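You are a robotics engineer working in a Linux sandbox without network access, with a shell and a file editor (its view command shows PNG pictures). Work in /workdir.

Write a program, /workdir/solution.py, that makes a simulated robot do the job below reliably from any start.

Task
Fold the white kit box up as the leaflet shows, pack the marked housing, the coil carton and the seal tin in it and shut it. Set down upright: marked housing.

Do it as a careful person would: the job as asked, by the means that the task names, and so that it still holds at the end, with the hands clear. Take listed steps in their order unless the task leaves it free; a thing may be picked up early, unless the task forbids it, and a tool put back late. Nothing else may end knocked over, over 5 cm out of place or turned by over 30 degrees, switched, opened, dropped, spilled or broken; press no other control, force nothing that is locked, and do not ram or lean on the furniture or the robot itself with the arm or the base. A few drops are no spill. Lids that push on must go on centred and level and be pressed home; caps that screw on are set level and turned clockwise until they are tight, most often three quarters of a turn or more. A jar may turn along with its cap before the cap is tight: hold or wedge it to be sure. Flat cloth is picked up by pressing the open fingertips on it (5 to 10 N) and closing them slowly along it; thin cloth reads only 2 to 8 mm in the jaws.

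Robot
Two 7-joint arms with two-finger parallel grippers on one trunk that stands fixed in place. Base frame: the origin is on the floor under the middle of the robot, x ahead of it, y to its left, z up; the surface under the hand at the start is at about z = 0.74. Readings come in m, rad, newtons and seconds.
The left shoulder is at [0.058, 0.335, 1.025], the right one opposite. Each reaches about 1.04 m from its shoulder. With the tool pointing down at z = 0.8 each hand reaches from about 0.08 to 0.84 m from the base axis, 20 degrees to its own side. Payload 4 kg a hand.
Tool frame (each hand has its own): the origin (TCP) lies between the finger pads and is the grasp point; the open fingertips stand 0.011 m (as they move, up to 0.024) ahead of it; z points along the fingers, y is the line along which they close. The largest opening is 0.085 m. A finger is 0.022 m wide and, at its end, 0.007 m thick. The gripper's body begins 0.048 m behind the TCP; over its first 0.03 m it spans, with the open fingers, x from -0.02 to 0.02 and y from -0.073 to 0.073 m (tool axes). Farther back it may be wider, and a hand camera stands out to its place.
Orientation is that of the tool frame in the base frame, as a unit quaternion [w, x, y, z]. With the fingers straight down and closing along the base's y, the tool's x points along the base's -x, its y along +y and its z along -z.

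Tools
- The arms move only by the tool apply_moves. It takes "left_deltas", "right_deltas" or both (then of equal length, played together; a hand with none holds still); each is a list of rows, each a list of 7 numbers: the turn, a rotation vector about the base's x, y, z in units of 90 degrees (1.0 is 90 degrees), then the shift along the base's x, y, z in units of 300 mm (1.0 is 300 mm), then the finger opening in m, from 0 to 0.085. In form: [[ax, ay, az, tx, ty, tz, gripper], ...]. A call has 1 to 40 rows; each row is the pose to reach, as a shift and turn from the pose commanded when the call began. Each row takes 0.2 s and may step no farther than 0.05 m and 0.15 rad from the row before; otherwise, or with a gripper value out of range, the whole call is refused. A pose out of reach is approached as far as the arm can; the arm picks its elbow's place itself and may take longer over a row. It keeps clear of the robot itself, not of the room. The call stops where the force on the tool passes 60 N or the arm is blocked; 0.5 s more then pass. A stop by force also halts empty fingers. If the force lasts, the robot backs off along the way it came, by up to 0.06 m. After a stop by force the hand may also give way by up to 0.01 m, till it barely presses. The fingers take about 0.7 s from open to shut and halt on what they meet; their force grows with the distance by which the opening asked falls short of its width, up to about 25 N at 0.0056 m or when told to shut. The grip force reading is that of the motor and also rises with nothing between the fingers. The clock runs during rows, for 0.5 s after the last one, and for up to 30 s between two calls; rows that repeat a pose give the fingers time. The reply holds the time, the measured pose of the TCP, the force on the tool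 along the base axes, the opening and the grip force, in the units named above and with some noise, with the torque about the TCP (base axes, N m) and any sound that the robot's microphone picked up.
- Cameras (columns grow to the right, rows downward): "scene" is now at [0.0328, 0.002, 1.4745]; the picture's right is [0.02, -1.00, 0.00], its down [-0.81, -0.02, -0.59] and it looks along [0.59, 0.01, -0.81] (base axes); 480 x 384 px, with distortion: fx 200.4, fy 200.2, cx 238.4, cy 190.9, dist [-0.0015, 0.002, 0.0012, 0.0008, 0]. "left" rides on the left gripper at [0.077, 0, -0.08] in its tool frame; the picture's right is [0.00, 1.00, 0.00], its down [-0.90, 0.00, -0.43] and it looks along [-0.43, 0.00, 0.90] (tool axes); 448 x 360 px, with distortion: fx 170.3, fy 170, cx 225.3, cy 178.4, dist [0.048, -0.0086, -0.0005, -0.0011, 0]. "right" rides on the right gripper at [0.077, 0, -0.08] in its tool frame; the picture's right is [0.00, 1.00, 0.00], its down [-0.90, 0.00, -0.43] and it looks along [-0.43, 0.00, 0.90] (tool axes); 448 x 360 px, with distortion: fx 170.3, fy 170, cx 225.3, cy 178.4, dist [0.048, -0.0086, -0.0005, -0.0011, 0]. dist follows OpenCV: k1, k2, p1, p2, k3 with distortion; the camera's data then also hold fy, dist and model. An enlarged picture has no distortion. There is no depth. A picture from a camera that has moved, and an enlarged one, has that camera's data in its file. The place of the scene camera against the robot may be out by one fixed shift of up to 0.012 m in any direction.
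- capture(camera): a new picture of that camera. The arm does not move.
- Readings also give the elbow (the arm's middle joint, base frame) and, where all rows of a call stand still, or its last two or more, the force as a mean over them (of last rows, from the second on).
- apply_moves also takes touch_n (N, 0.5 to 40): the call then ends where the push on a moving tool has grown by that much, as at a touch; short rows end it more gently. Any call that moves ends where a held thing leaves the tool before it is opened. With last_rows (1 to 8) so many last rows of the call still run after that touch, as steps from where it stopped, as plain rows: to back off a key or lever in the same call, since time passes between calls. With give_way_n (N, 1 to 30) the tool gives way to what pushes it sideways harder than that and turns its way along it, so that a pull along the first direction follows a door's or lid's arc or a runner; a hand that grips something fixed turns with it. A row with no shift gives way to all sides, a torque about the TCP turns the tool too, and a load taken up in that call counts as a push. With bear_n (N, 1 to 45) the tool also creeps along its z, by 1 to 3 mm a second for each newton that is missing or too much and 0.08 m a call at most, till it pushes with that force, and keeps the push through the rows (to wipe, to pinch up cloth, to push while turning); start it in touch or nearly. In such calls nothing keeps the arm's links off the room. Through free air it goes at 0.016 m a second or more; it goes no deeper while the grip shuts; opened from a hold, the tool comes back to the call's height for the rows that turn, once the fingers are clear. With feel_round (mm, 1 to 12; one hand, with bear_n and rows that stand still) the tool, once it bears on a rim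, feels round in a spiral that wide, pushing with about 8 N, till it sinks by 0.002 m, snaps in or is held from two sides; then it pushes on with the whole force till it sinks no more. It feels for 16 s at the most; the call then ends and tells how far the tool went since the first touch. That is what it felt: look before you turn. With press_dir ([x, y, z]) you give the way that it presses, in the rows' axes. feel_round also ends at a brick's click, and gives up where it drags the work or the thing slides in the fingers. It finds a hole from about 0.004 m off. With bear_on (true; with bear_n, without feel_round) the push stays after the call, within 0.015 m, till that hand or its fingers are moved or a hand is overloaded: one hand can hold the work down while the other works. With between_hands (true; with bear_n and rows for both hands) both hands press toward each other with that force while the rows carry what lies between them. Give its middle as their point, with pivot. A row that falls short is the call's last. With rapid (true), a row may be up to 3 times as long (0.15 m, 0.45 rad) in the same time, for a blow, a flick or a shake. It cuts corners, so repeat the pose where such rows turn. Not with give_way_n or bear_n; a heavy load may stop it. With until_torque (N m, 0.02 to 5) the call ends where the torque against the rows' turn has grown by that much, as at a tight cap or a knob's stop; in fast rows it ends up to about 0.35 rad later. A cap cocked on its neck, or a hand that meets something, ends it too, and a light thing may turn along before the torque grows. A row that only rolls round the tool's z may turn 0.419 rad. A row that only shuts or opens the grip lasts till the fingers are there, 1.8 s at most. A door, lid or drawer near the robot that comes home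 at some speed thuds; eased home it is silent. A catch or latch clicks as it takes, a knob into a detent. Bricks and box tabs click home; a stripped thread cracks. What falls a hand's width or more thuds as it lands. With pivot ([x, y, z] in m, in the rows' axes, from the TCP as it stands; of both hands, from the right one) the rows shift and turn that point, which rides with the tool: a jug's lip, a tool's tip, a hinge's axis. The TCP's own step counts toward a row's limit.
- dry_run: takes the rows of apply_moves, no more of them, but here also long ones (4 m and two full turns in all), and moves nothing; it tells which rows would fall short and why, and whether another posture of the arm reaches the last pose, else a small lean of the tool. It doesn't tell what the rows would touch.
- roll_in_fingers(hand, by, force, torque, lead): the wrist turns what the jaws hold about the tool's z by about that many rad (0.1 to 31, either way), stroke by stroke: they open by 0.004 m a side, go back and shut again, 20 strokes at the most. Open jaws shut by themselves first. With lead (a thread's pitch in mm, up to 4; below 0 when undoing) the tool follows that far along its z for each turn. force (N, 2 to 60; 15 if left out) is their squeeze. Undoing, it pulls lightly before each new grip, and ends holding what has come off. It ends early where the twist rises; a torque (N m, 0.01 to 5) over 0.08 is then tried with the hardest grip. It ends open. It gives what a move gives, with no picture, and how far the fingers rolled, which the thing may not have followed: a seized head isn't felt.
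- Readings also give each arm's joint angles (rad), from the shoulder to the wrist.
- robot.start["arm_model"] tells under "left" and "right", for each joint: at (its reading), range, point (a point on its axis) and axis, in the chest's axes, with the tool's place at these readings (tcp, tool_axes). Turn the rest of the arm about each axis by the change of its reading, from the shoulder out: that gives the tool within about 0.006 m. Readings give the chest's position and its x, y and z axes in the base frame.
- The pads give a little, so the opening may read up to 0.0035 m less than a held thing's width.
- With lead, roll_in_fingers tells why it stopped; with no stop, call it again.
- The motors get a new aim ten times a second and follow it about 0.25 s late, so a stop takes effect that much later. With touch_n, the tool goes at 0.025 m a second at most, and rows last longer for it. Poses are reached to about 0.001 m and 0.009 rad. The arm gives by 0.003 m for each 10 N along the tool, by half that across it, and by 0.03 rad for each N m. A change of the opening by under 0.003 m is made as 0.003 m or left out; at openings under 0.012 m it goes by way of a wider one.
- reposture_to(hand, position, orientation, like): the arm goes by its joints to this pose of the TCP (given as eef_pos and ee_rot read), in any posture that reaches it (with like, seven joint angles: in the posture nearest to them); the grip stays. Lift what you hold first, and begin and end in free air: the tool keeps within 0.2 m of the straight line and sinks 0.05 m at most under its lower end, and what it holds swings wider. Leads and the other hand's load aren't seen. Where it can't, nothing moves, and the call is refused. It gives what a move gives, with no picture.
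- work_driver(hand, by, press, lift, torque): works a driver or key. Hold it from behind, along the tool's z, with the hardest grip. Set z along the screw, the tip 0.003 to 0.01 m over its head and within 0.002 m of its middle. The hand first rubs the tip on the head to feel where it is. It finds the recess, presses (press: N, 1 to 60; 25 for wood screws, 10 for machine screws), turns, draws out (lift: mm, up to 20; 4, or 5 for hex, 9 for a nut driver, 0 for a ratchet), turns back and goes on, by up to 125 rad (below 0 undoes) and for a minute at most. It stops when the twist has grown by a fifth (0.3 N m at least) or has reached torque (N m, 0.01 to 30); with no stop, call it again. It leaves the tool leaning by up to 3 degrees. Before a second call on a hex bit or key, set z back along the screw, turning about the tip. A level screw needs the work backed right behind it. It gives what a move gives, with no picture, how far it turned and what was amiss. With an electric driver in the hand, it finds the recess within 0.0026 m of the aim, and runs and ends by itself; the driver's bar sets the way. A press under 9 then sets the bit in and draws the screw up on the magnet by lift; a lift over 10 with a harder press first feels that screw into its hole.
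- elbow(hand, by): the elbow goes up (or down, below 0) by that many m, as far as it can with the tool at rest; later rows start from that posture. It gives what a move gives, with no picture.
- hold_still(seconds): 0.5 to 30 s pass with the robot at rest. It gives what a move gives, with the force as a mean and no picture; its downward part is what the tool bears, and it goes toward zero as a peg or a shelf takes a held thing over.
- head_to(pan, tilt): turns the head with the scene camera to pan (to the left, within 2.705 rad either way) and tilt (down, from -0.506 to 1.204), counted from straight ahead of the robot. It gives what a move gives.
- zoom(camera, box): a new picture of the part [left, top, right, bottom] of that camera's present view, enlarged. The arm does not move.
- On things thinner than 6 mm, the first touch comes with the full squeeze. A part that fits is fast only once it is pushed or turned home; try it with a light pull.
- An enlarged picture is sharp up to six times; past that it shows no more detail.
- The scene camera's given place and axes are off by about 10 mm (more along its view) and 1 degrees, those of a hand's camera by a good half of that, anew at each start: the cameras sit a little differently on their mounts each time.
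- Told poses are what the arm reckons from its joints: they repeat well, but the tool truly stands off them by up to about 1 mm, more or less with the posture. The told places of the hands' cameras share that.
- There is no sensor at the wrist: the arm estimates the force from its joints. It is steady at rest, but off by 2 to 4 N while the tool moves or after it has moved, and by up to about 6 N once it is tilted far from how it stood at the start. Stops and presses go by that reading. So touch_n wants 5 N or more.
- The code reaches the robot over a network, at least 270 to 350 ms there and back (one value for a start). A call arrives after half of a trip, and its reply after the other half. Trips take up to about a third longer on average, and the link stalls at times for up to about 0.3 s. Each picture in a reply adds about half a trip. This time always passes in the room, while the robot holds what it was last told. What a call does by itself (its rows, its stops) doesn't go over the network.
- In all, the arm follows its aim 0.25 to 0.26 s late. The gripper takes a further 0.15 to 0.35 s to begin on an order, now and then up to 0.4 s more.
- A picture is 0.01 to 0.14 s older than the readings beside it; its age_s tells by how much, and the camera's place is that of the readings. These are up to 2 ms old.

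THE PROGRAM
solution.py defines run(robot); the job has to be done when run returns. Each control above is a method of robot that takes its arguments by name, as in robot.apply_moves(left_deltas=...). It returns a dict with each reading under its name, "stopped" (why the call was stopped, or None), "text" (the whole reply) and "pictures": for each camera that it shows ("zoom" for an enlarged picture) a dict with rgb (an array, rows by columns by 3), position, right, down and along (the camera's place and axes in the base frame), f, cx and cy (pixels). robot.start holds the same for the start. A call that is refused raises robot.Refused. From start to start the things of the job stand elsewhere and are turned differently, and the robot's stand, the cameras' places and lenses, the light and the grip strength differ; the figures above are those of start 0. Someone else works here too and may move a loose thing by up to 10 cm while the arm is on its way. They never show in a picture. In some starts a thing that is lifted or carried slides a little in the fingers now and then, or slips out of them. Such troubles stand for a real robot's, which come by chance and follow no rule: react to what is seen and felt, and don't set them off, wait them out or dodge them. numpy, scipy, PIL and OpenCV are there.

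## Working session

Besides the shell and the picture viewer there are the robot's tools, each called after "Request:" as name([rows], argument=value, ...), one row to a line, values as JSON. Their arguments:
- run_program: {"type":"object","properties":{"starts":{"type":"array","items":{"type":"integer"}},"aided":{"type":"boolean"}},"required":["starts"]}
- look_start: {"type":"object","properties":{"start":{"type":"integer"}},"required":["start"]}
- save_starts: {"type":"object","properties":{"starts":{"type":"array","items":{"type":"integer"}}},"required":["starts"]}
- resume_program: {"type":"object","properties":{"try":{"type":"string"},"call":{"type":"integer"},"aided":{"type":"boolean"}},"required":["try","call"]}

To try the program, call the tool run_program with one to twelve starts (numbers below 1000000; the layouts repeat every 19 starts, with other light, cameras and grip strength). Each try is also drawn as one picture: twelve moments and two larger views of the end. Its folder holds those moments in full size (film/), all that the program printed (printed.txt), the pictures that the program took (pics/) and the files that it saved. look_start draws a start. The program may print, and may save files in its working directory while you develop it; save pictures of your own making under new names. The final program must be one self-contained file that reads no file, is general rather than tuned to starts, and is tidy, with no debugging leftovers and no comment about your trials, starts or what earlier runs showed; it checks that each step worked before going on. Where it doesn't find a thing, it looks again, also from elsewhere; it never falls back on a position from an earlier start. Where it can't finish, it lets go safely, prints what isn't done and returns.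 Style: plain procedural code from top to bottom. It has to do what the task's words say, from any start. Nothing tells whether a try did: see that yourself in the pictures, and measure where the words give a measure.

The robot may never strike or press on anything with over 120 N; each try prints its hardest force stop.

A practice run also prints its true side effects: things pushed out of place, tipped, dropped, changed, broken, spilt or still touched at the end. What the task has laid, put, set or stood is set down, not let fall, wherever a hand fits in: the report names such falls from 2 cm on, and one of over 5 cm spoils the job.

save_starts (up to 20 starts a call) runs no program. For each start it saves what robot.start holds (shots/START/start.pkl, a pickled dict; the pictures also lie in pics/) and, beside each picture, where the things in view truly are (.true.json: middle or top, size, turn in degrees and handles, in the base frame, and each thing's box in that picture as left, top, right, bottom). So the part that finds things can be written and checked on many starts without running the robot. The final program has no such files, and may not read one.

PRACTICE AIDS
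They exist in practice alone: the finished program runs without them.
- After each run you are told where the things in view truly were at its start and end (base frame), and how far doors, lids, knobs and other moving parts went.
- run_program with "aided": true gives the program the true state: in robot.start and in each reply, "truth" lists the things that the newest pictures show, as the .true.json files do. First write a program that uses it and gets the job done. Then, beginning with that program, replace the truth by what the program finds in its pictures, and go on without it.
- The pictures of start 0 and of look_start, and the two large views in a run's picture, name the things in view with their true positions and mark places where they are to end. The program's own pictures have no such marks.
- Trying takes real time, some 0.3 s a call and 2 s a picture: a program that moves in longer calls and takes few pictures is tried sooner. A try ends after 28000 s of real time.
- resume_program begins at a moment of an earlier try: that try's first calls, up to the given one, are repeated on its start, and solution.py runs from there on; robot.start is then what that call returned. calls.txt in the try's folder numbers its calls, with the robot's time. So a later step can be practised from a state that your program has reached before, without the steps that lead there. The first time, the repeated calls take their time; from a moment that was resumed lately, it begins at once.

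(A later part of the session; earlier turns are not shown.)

```bash
cd /workdir && cat runs/042_start15/log.txt | cut -c1-190; ls runs/042_start15 | head -80
```

```text
  at t19  off -0.9,-1.7,-0.2 | L -179,267,251 F1,1,-4 g85 R 31,-535,250 F-0,0,-1 g85
plan [505.3 145.6 -14.7] [495.3 146.6 -14.7 495.  140.    0. ] 740.0
  at t44 LBe=1 off -1.6,-1.6,-0.1 | L -109,306,251 F1,-2,-3 g85 R -80,-525,250 F-0,0,-1 g85
plan [498.4 141.4  -2. ] [491.2 145.   -2.  495.  140.    0. ] 739.9858171663215
  cal t79 LBe=1 off -0.9,-0.4,0.0 | L -109,306,250 F0,-0,-1 g85 R -79,-524,250 F1,-0,-1 g85
{'scene': array([-8.2,  0.3, 17.3, -0.3, -0.4, -0.6,  0.5]), 'left': array([-0.4,  2.9, -3.1, -0.4, -0.1, -0.3,  0.3]), 'right': array([-9.4,  7.8, -6.2, -0. ,  0.3, -0.1,  1.7])}
raise_sides
  press f0 -1 k 1.7 t95 LBe=1 off -0.3,0.5,0.0 | L -109,306,251 F-0,-0,-3 g85 R 1,-41,5 F-7,-9,28 g0
  look v15 moved 1.4 q0.96 s0.83 err -0.9,-0.5,-0.0
  push t105 LBe=1 off 0.7,0.2,-0.2 | L -134,26,1 F-20,1,13 g0 R 1,-42,6 F2,-6,24 g0
  arc t107 Ls=32 LBe=1 off 5.5,-0.0,-2.1 | L -122,30,24 F-12,4,2 g0 R 4,-42,5 F4,-4,22 g0
  rel t109 Ls=11 LBe=1 off 5.5,-0.0,-2.1 | L -141,26,4 F2,-1,-0 g0 R 4,-41,5 F-3,-6,25 g0
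  over t113 Ls=130 off 6.7,0.4,-2.8 | L -68,25,24 F-1,-0,1 g0 R 4,-41,6 F-3,-5,24 g0
  look v16 moved 13.6 q0.82 s0.85 err -2.5,-0.7,-0.6 Ls=74(77)
  side t126 Ls=77 off -2.5,-0.7,-0.6 | L -20,299,110 F1,-2,-3 g0 R -3,-42,6 F-3,-5,24 g0
  look v17 moved 0.2 q0.82 s0.84 err -2.6,-0.8,-0.6
  push t137 Ls=77 off -4.3,0.7,1.0 | L 131,29,1 F16,1,-2 g0 R -4,-41,6 F-10,-7,27 g0
  arc t139 Ls=77 Rs=42 off -5.1,0.8,1.1 | L 121,30,30 F11,4,3 g0 R -4,-40,6 F-10,-6,27 g0
  rel t141 Ls=77 Rs=17 off -5.1,0.8,1.1 | L 141,26,4 F1,0,-1 g0 R -4,-40,6 F-2,-4,24 g0
  over t145 Ls=77 Rs=129 off -5.1,1.0,1.1 | L 71,25,26 F4,-3,2 g0 R -4,-40,6 F-3,-3,24 g0
  look v18 moved 6.2 q0.84 s0.84 err -3.0,-0.6,-0.6 Rs=80(77)
  side t158 Ls=77 Rs=77 off -3.0,-0.6,-0.6 | L 12,298,109 F2,-2,-1 g0 R -3,-42,6 F-3,-3,24 g0
turn_ears_in
  ear over t166 Ls=77 Rs=74 RBe=156 off -3.0,-0.6,-0.6 | L 55,32,10 F1,1,-2 g0 R -3,-42,6 F-3,-3,24 g0
  look v19 moved 0.1 q0.85 s0.84 err -2.9,-0.5,-0.6 RBe=90(90) Rs=76(73)
  ear t174 Ls=77 Rs=73 RBe=90 off -2.9,-0.5,-0.6 | L 1,301,110 F1,-0,-1 g0 R -3,-42,6 F-3,-3,24 g0
  ear over t181 Ls=74 Rs=73 LBe=150 RBe=90 off -2.9,-0.5,-0.6 | L -55,33,11 F1,1,-3 g0 R -3,-41,6 F-3,-3,24 g0
  look v20 moved 0.4 q0.79 s0.86 err -3.1,-0.5,-0.8 LBe=88(86) Ls=70(74)
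  ear t190 Ls=74 Rs=73 LBe=86 RBe=90 off -3.1,-0.5,-0.8 | L 1,301,110 F2,-1,-0 g0 R -4,-41,6 F-2,-3,24 g0
  look v21 moved 3.8 q0.80 s1.00 err -2.6,-0.5,-0.5
  press f0 -2 k 2.1 t200 Ls=74 Rs=73 LBe=86 RBe=90 off -2.7,-0.5,-0.5 | L 1,43,4 F-6,2,28 g0 R 3,-228,101 F-0,0,-1 g0
  look v22 moved 0.7 q0.77 s0.80 err -3.1,-0.3,-0.3
  ear over t207 Ls=74 Rs=72 RFe=159 LBe=86 RBe=90 off -2.2,-0.5,-0.5 | L 0,43,4 F-5,2,28 g0 R 56,-32,11 F-2,-1,-1 g0
  look v23 moved 0.8 q0.73 s0.81 err -2.8,-0.8,-0.4 RFe=91(92) Rs=75(72)
  ear t216 Ls=74 Rs=72 RFe=92 LBe=86 RBe=90 off -2.8,-0.8,-0.4 | L 0,43,4 F-5,1,27 g0 R -1,-230,100 F0,1,-0 g0
  ear over t223 Ls=76 Rs=72 LFe=150 RFe=92 LBe=86 RBe=90 off -2.8,-0.8,-0.4 | L 1,43,4 F-4,1,27 g0 R -55,-32,10 F2,-3,-1 g0
  look v24 moved 1.6 q0.82 s0.80 err -1.7,-0.7,0.0 LFe=85(86) Ls=73(75)
  ear t231 Ls=75 Rs=72 LFe=86 RFe=92 LBe=86 RBe=90 off -1.7,-0.7,0.0 | L 2,43,4 F-4,1,27 g0 R 3,-231,100 F1,2,0 g0
raise_front
  front push t238 Ls=75 Rs=72 LFe=86 RFe=92 LBe=86 RBe=90 off -1.1,-0.9,0.0 | L 2,43,4 F-5,8,28 g0 R 2,-121,8 F-2,-14,7 g64
  front curl t242 Ls=75 Rs=72 LFe=86 RFe=92 LBe=86 RBe=90 T=18 I=80 off -1.1,-0.9,0.0 | L 2,43,4 F-5,8,28 g0 R 1,-79,51 F1,-3,2 g61
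  front rel t244 Ls=75 Rs=72 LFe=86 RFe=92 LBe=86 RBe=90 F=1 T=8 I=38 off -1.1,-0.9,0.0 | L 2,43,4 F-3,1,27 g0 R 0,-119,27 F-1,-1,1 g60
  front up t248 Ls=75 Rs=72 LFe=88 RFe=92 LBe=86 RBe=90 F=86 T=12 I=45 off -1.1,-0.9,0.0 | L 2,43,4 F-2,1,27 g0 R 1,-37,70 F0,-4,3 g61
  front rel t253 Ls=75 Rs=72 LFe=86 RFe=92 LBe=86 RBe=90 F=28 T=4 I=28 off -0.9,-0.9,0.0 | L 2,42,4 F-3,1,27 g0 R -0,-147,43 F-1,-1,-0 g60
  look v25 moved 2.3 q0.77 s0.76 err -2.6,-0.9,-0.3 F=22(29) T=29(4) I=26(28)
roll_over
  roll ready t256 Ls=75 Rs=72 LFe=86 RFe=92 LBe=86 RBe=90 F=23 T=3 I=24 off -2.6,-0.9,-0.3 | L 1,42,4 F-3,1,27 g0 R 0,-158,35 F-1,1,0 g60
  roll t259 Ls=75 Rs=72 LFe=86 RFe=92 LBe=86 RBe=90 F=36 T=4 I=29 off -2.6,-1.1,-0.4 | L 1,42,4 F-2,0,27 g0 R -0,-75,42 F0,-1,0 g60
  narrow t261 Ls=75 Rs=72 LFe=86 RFe=92 LBe=86 RBe=90 F=56 T=5 I=29 off -2.6,-1.1,-0.4 | L 1,42,4 F-2,0,26 g0 R -45,-68,47 F-1,-3,-2 g42
  upright t263 Ls=75 Rs=72 LFe=88 RFe=92 LBe=86 RBe=90 F=84 T=2 I=20 off -2.6,-1.1,-0.4 | L 1,42,4 F-2,0,26 g0 R -45,-49,50 F-1,-8,2 g44
  down 33 t265 Ls=75 Rs=72 LFe=88 RFe=92 LBe=86 RBe=90 F=85 T=4 I=28 off -2.6,-1.1,-0.4 | L 1,42,4 F-2,1,26 g0 R -45,-47,42 F-0,-4,1 g42
   STOP stopped in row 4 (right hand): the held thing left the tool; the comma
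  down 29 t269 Ls=75 Rs=72 LFe=86 RFe=92 LBe=86 RBe=90 F=75 T=5 I=32 off -1.3,6.2,-1.1 | L 2,43,4 F-2,4,28 g0 R -44,-46,33 F1,-1,-2 g37
  down 24 t270 Ls=75 Rs=72 LFe=87 RFe=92 LBe=86 RBe=90 F=81 T=6 I=32 off -1.3,6.2,-1.1 | L 2,43,4 F-1,3,27 g0 R -44,-47,24 F-0,-1,2 g31
  down 17 t273 Ls=75 Rs=72 LFe=86 RFe=92 LBe=86 RBe=90 F=79 T=7 I=28 off -1.3,6.2,-1.1 | L 2,43,4 F-1,3,28 g0 R -45,-51,21 F-0,-3,5 g25
  down 12 t274 Ls=75 Rs=72 LFe=86 RFe=92 LBe=86 RBe=90 F=80 T=6 I=24 off -1.3,6.2,-1.1 | L 2,43,4 F-1,3,27 g0 R -45,-54,21 F-2,-4,14 g18
  down 9 t276 Ls=75 Rs=72 LFe=86 RFe=92 LBe=86 RBe=90 F=80 T=5 I=20 off -1.3,6.2,-1.1 | L 2,43,4 F-1,3,27 g0 R -44,-57,22 F-4,-4,20 g13
  pinch t278 Ls=74 Rs=72 LFe=89 RFe=92 LBe=86 RBe=90 F=88 I=13 off -1.1,6.2,-1.2 | L 2,43,4 F-1,3,27 g0 R -45,-52,23 F-1,-2,22 g10
  drag t280 Ls=74 Rs=72 LFe=89 RFe=92 LBe=86 RBe=90 F=90 T=-2 I=12 off -1.1,6.2,-1.2 | L 2,43,4 F-0,3,26 g0 R -44,-52,23 F-7,-9,48 g8
  top t286 Ls=74 Rs=72 LFe=90 RFe=90 LBe=86 RBe=89 F=90 I=12 B=-1 off 2.4,4.4,-2.3 | L 55,-54,41 F-4,12,19 g0 R -43,-55,23 F-8,-14,49 g8
  off t289 Ls=74 Rs=73 LFe=90 RFe=90 LBe=86 RBe=89 F=90 T=-2 I=10 B=-1 off 3.2,4.4,-2.3 | L 39,19,88 F1,-3,-4 g0 R -42,-54,23 F-1,-5,26 g7
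  open t291 Ls=74 Rs=73 LFe=75 RFe=90 LBe=86 RBe=89 F=48 T=11 I=56 off 0.6,20.5,-2.0 | L 40,19,88 F1,-3,-4 g0 R -44,-58,10 F0,-2,5 g30
  look v28 moved 20.5 q0.58 s1.00 err -8.5,-0.1,-2.3 F=99(46) T=94(5) I=96(30)
  press f0 -1 k 2.0 t303 Ls=73 Rs=73 LFe=73 RFe=90 LBe=86 RBe=89 F=46 T=5 I=30 off -8.5,0.1,-2.3 | L 0,287,109 F1,-0,-4 g0 R -0,-58,27 F1,0,1 g0
  squared t303 Ls=73 Rs=73 LFe=73 RFe=90 LBe=86 RBe=89 F=46 T=5 I=30 off -8.5,0.1,-2.3 | L 0,287,109 F1,-0,-4 g0 R -0,-58,27 F1,0,1 g0
  look v31 moved 0.4 q0.61 s1.00 err -8.4,-0.5,-2.3 F=100(46) T=110(5) I=88(30)
raise_wings
  press f0 0 k 1.2 t316 Ls=73 Rs=73 RFe=90 LBe=86 RBe=89 F=46 off -6.9,2.3,-2.5 | L -0,286,108 F2,-0,-3 g0 R 3,128,6 F-6,-10,28 g0
  look v36 moved 0.6 q0.56 s1.00 err -8.2,0.5,-2.4
  push t334 Ls=73 LFe=73 LBe=86 RBe=89 off -4.8,-1.2,-4.8 | L -113,181,1 F-3,1,5 g0 R -118,-535,251 F1,1,0 g85
  arc t337 Ls=73 Rs=73 LFe=73 LBe=86 RBe=89 off -3.8,-1.5,-5.5 | L -101,181,23 F1,-3,-1 g0 R -118,-535,251 F1,1,0 g85
  rel t339 Ls=73 LFe=73 LBe=86 RBe=89 off -3.7,-1.5,-5.4 | L -130,181,2 F1,-0,-2 g0 R -111,-534,251 F-1,1,0 g85
  over t343 Ls=73 Rs=73 LFe=73 LBe=86 RBe=89 off -3.8,-1.5,-5.5 | L -66,181,7 F1,0,-1 g0 R -111,-534,251 F-0,-0,0 g85
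ERR                                                                                                                                 ~^^
  File "solution.py", line 779, in raise_wings
    look([('wing', sx)]); state('wing')
    ~~~~^^^^^^^^^^^^^^^^
  File "solution.py", line 857, in look
    d = _look(*a, **k); p, f, T = true_state()
  File "solution.py", line 448, in look
    find_box(before[2] + np.arange(-40, 41, 10))
    ~~~~~~~~^^^^^^^^^^^^^^^^^^^^^^^^^^^^^^^^^^^^
  File "solution.py", line 438, in find_box
    raise Snag('the box is not to be seen')
<run_path>.Snag: the box is not to be seen

end t361 cpu 19
calls.txt
film
film.png
log.txt
pics
printed.txt
saves.pkl
solution.py
v001.pkl
v002.pkl
v003.pkl
v004.pkl
v005.pkl
v006.pkl
v007.pkl
v008.pkl
v009.pkl
v010.pkl
v011.pkl
v012.pkl
v013.pkl
v014.pkl
v015.pkl
v016.pkl
v017.pkl
v018.pkl
v019.pkl
v020.pkl
v021.pkl
v022.pkl
v023.pkl
v024.pkl
v025.pkl
v026.pkl
v027.pkl
v028.pkl
v029.pkl
v030.pkl
v031.pkl
v032.pkl
v033.pkl
v034.pkl
v035.pkl
v036.pkl
v037.pkl
v038.pkl
v039.pkl
v040.pkl
```

```bash
cd /workdir && cat dev/steps2_lidok.py
```

```text
def shift(h, d):
    return (S[h][0] + S['BR'].apply(V(*d)) / 1000, S[h][1], S[h][2])
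def press(h, p, R, want=30, z0=3):
    move(**{h: [pose((p[0], p[1], z0 + 14), R), pose((p[0], p[1], z0 + 6), R)]})
    f0 = force(h)[2]
    move(**{h: [pose((p[0], p[1], z0 + zz), R) for zz in (1, -3, -7, -7)]})
    f = force(h)[2] - f0; d = tip(h)[2] - (z0 - 7)
    k = np.clip(f / max(d, 1), 1.1, 3.5)
    move(**{h: [shift(h, (0, 0, -np.clip((want - f) / k, -5, 17)))] * 2}, step=0.005)
    log('press', h, 'f0 %.1f f %.1f d %.1f k %.2f -> %.1f' % (f0, f, d, k, force(h)[2] - f0))
def side_finger(hx, y, sx):
    def fin(u, z, t=0):
        return pose((sx * (hx + u), y, z), ori(0, t, 90 - 90 * sx), 0, (11 * sx, 0, 0))
    return fin
def break_crease(h, o, fin, R, out, pre=12, top=40, t=0, z0=-2, tag=''):
    c, s = cs(out)
    move(**{h: [fin(R + 5, 12, t)]})
    move(**{h: [fin(R + 3, z0, t)] * 2}, step=0.006)
    def arc(a): return fin(R * cs(a)[0] - pre, z0 + R * cs(a)[1], t)
    back = tuple(S[o])
    move(**{h: [arc(0)] * 2, o: shift(o, (c * pre * .55, s * pre * .55, 0))}, step=0.004); state(tag + ' push')
    move(**{h: [arc(a) for a in np.linspace(5, top, 8)]}, step=0.006); state(tag + ' arc')
    move(**{h: [fin(R + 7, R * cs(top)[1] - 3, t), fin(R + 7, 4, t)], o: back}, step=0.01); state(tag + ' rel')
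def fold_over(h, fin, R, amax, dwell, tag='', t0=8, lean=0, z0=3):
    r = R - 10
    def arc(a):
        c, s = cs(a); return fin(r * c + 1.5 * s, 1.5 + r * s - 1.5 * c, max(lean, t0 - max(0, a - 45) / 2))
    move(**{h: [fin(R, z0, t0)] + [arc(a) for a in np.linspace(15, amax, 12)]}, step=0.012); state(tag + ' over')
    wait(dwell); state(tag + ' held')
    move(**{h: [arc(a) for a in np.linspace(amax, 70, 5)[1:]]}, step=0.02)
    move(**{h: up(h, 40)}); state(tag + ' rest')
def sides():
    RR = ori(0, 35, -90)
    move(right=pose((0, -42, 80), RR), left=side_finger(81.5, 25, -1)(47, 80, 3))
    press('right', (0, -42), RR)
    for sx in (-1, 1):
        true_box()
        fin = side_finger(81.5, 25, sx)
        move(left=fin(47, 70, 3))
        break_crease('left', 'right', fin, 41.8, 90 - 90 * sx, tag='side')
        true_box()
        fold_over('left', fin, 41.8, 142, 7, 'side')
def finger_at(hinge, out, yaw, g):
    """poses for the outer finger's inner tip edge at u (outward from the hinge), z"""
    c, s = cs(out)
    side = np.sign(down(yaw).apply([0, 1, 0]) @ V(c, s, 0))
    def fin(u, z, t=0, g=g):
        return pose((hinge[0] + c * u, hinge[1] + s * u, z), ori(yaw, t, out), g, (0, side * g / 2, 0))
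    return fin
def ear(h, sx, sy, amax, dwell=3, lean=12, r=36, z=10):
    """closed fingers sweep the ear round its upright hinge"""
    R = ori(0, lean, 90 * sy)
    def at(a, z=z):
        c, s = cs(a)
        e = V(-sx * s, sy * c); n = V(sx * c, sy * s)
        p = V(sx * 84, sy * 58.3) + e * r + n * (1.5 + 11 * abs(c) + 8 * abs(s))
        return pose((p[0], p[1], z), R)
    move(**{h: [at(-25, 75), at(-25)]})
    move(**{h: [at(a) for a in np.linspace(0, amax, 11)]}, step=0.015); state('ear over')
    wait(dwell); state('ear held')
    move(**{h: [at(a) for a in np.linspace(amax, 75, 4)[1:]] + [at(75, 75)]}, step=0.025); state('ear rest')
def ears():
    for sx in (1, -1):
        true_box(); ear('left', sx, 1, 155)
    RL = ori(0, 35, 90)
    true_box()
    move(right=pose((0, -80, 90), ori(0, 20, -90)), left=pose((0, 45, 80), RL))
    press('left', (0, 42), RL)
    for sx in (1, -1):
        true_box(); ear('right', sx, -1, 155)
def front_lift():
    true_box()
    fin = finger_at((0, -61.5), -90, 0, 60)
    R = 89.5
    move(right=[fin(R + 8, 70, 12), fin(R + 8, 12, 12)])
    move(right=[fin(R + 4, 0, 12)] * 2, step=0.006); state('front down')
    back = tuple(S['left']); pre = 10
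    def arc(a): return fin(R * cs(a)[0] - pre, R * cs(a)[1], 12)
    move(right=[arc(0)] * 2, left=shift('left', (0, -pre * .55, 0)), step=0.004); state('front push')
    move(right=[arc(a) for a in (3, 6, 9, 12, 15, 18)], step=0.006); state('front arc')
    move(right=[fin(u, z, t) for u, z, t in ((68, 33, 14), (60, 37, 16), (50, 40, 18), (44, 40, 20))], step=0.006); state('front curl')
    move(right=[fin(70, 35, 25), fin(95, 20, 35), fin(80, 7, 40)], left=back, step=0.02); state('front rel')
    move(right=[fin(56, 7, 40)], step=0.008); state('front seat')
    for A in ((12, 20, 28), (36, 44, 52), (60, 70, 80), (90,)):
        move(right=[fin(52 * cs(a)[0] + 1, 52 * cs(a)[1], 40 - a / 9) for a in A], step=0.008); state('front up')
    snap(half=60)
    move(right=[fin(20, 50, 30), fin(50, 45, 30), fin(110, 25, 35)], step=0.02); state('front rel')
def roll():
    true_box()
    def lead(u, z, t, g): return pose((0, -61.5 - u, z), ori(0, t, -90), g, (0, g / 2, 0))
    def trail(u, z, t, g): return pose((0, -61.5 - u, z), ori(0, t, -90), g, (0, -g / 2, 0))
    move(right=[lead(72, 54, 38, 60)] * 2); state('roll ready')
    for u, z in ((40, 56), (20, 60), (5, 61), (-10, 61)):
        move(right=[lead(u, z, 38, 60)], step=0.008); state('roll %d' % u)
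    tuck()
def tuck(x=-45):
    def lead(u, z, t, g): return pose((x, -61.5 - u, z), ori(0, t, -90), g, (0, g / 2, 0))
    def trail(u, z, t, g): return pose((x, -61.5 - u, z), ori(0, t, -90), g, (0, -g / 2, 0))
    move(right=[lead(-10, 61, 38, g) for g in (55, 50, 45, 42, 42)]); state('narrow')
    move(right=[trail(2, 36, 38, 42)], step=0.005); state('upright')
    for z, t, g in ((33, 25, 40), (29, 12, 36), (24, 0, 31), (17, 0, 23), (12, 0, 16), (9, 0, 9)):
        move(right=[trail(1.5, z, t, S['right'][2] * 1000), trail(1.5, z, t, g), trail(1.5, z, t, g)], step=0.005); state('down %d' % z)
    move(right=[pose((x, -58.1, 9), ori(0), 0)] * 4); state('pinch')
def click(x=-45):
    R = ori(0, 40, 90)
    for z in (4, -2, -8):
        move(right=[pose((x, -58.1, z), ori(0), 0)] * 2); state('drag %d' % z)
    move(left=[pose((0, 42, 40), R), pose((50, 20, 75), R), pose((52, -58, 68), R)]); state('over')
    for z in (48, 42, 36, 30):
        move(left=[pose((52, -58, z), R)] * 2); state('top %d' % z)
    p = S['right'][0]
    move(right=[pose((x, -58.1, 6), ori(0), 0)] * 2); state('ease')
    move(left=[pose((52, -56, 70), R), pose((40, 20, 90), R)], step=0.02); state('off')
    move(right=[pose((x, -58.1, 8), ori(0), 30)] * 4); state('open')
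def wings(amax=175, dwell=6):
    RR = ori(0, 35, -90)
    true_box()
    move(right=up('right', 90), left=pose((0, 150, 110), ori(0, 15, 90)))
    move(right=pose((0, 100, 100), RR), left=pose((-120, 180, 90), ori(0)))
    move(right=pose((0, 126, 50), RR))
    press('right', (0, 126), RR)
    for sx in (-1, 1):
        true_box()
        out = 90 - 90 * sx
        def fin(u, z, t=0, lean=0):
            return pose((sx * (77.3 + u), 182, z), Rot.from_euler('x', -lean, degrees=True) * ori(0, t, out), 0, (11 * sx, 0, 0))
        move(left=fin(40, 70))
        break_crease('left', 'right', fin, 34, out, z0=-2 if sx > 0 else 0, top=45, tag='wing')
        true_box()
        r = 25
        def arc(a):
            c, s = cs(a); return fin(r * c + 1.5 * s, 1.5 + r * s - 1.5 * c, max(0, 8 - max(0, a - 45) / 2), min(10, max(0, a - 45) / 5))
        move(left=[fin(34, 3, 8)] + [arc(a) for a in np.linspace(15, amax, 12)], step=0.012); state('wing over')
        wait(dwell); state('wing held')
        move(left=[arc(a) for a in np.linspace(amax, amax * 0.45, 5)[1:]], step=0.02)
        move(left=up('left', 45)); state('wing rest')
def flap(amax=175, dwell=6):
    RR = ori(0, 35, -90)
    true_box()
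    fin = finger_at((20, 217.8), 90, 0, 24)
    move(right=pose((-25, 155, 30), RR), left=fin(40, 70, 12))
    press('right', (-25, 158), RR)
    true_box()
    break_crease('left', 'right', fin, 34, 90, t=12, z0=0, top=45, tag='flap')
    true_box()
    r = 25
    def arc(a):
        c, s = cs(a); return fin(r * c + 1.5 * s, 1.5 + r * s - 1.5 * c, 22)
    move(left=[fin(34, 4, 22)] + [arc(a) for a in np.linspace(15, amax, 12)], step=0.012); state('flap over')
    wait(dwell); state('flap held')
    move(left=[arc(a) for a in np.linspace(amax, amax * 0.45, 5)[1:]], step=0.02)
    move(left=up('left', 60)); state('flap rest')
def lid_pt(B, L, s, f=None, h=0):
    """outer face of the lid (or of the flap) as y, z"""
    p = V(61.5, 1.5) + 43.1 * V(*cs(B)) + s * V(*cs(B + L))
    a = B + L
    if f is not None: a += f; p = p + h * V(*cs(a))
    return p + 1.5 * V(*cs(a - 90))
def lid_up(tilt=33):
    RR = ori(90, 22, -90)
    true_box()
    fin = finger_at((0, 61.5), 90, 0, 60)
    R = 157.8
    move(right=up('right', 90), left=fin(R + 35, 90, tilt))
    move(right=pose((0, -61, 100), RR))
    press('right', (0, -61), RR, 26, 47)
    true_box()
    move(left=[fin(R + 35, 20, tilt), fin(R + 22, 6, tilt), fin(R + 5, 4.5, tilt), fin(R + 5, 4.5, tilt)], step=0.02); state('lid down')
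    pre = 7
    def arc(a): return fin(R * cs(a)[0] - pre - a / 5, 4.5 + R * cs(a)[1], tilt)
    move(left=[arc(0)] * 2, step=0.004); state('lid push')
    for A in ((2, 4, 7, 10), (14, 18, 23)):
        move(left=[arc(a) for a in A], step=0.012); a = state('lid arc')
    if a.get('Lid', 0) < 10: raise RuntimeError('no lift')
    wait(2)
    move(left=[fin(R + 5, 55, tilt), fin(R + 40, 50, tilt), fin(R + 60, 110, 45)], step=0.02); state('lid rel')
    def lead(p, t=50, g=0): return pose((0, p[0], p[1]), ori(0, t, 90), g, (0, -g / 2 - 7, 0))
    move(left=[lead((R + 130, 110)), lead((R + 130, 60)), lead((R + 100, 16))]); state('lid ready')
    move(left=[lead((61.5 + 148, 15))], step=0.012); state('lid under')
    for A in (((3, 22), (10, 25)), ((20, 25), (30, 25)), ((45, 25), (60, 25)), ((75, 25), (92, 25))):
        move(left=[lead(lid_pt(B, L, 104) - V(0, 9) * (B < 50)) for B, L in A], step=0.015); a = state('lid up %d' % A[-1][0])
    if a.get('B', 0) < 50: raise RuntimeError('no B')
    wait(4); state('held')
def lid_spread():
    def lead(p, t=50, g=0): return pose((0, p[0], p[1]), ori(0, t, 90), g, (0, -g / 2 - 7, 0))
    move(left=[lead(lid_pt(92, 28, 72), 45)], step=0.012); state('lid slide')
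    p = lid_pt(92, 28, 72)
    move(left=[lead(p, 45, g) for g in (14, 26, 38, 50, 60, 70, 80, 80)]); state('opened')
def on_lid(L, t=None, s=72, gap=1.5):
    p = lid_pt(91, L - 1, s)
    if t is None: t = np.degrees(np.arccos((63 + gap - p[0]) / 80))
    return pose((0, p[0], p[1]), ori(0, t, 90), 80, (0, -40, 0))
def shut():
    true_box()
    def fin(y, z, t): return pose((0, y, z), ori(90, t, -90), 0, (-11, 0, 0))
    move(left=[on_lid(36, 50), on_lid(45, 48), on_lid(52, 44)], step=0.008); state('lid 52')
    move(right=[fin(-50, 62, 22)] * 2, step=0.01); state('lifted')
    move(right=[fin(-85, 64, 12)], step=0.02); state('out')
    wait(2); state('creep')
    move(left=[on_lid(58, 40), on_lid(65)], step=0.006); state('lid low')
    snap((0, -30, 60), 50)
    for y, z in ((-72, 62), (-64, 55), (-56, 51), (-46, 50)):
        move(right=[fin(y, z, 10)], step=0.005); state('flap in %d' % y)
    for L in (72, 79):
        move(left=on_lid(L), step=0.005); state('flap down %d' % L)
    snap((0, -30, 60), 50)
    move(right=[fin(-60, 52, 10), fin(-100, 70, 10)], step=0.015); state('flap left')
    for L in (85, 90, 94):
        move(left=on_lid(L), step=0.004); a = state('home %d' % L)
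        if force('left')[2] > 25: break
    wait(6); state('held')
    move(left=[shift('left', (0, 3, 4)), shift('left', (0, 6, 12))], step=0.004); state('eased')
    move(left=[shift('left', (0, 30, 70))], step=0.02); state('left off')
    wait(10); state('later')
```

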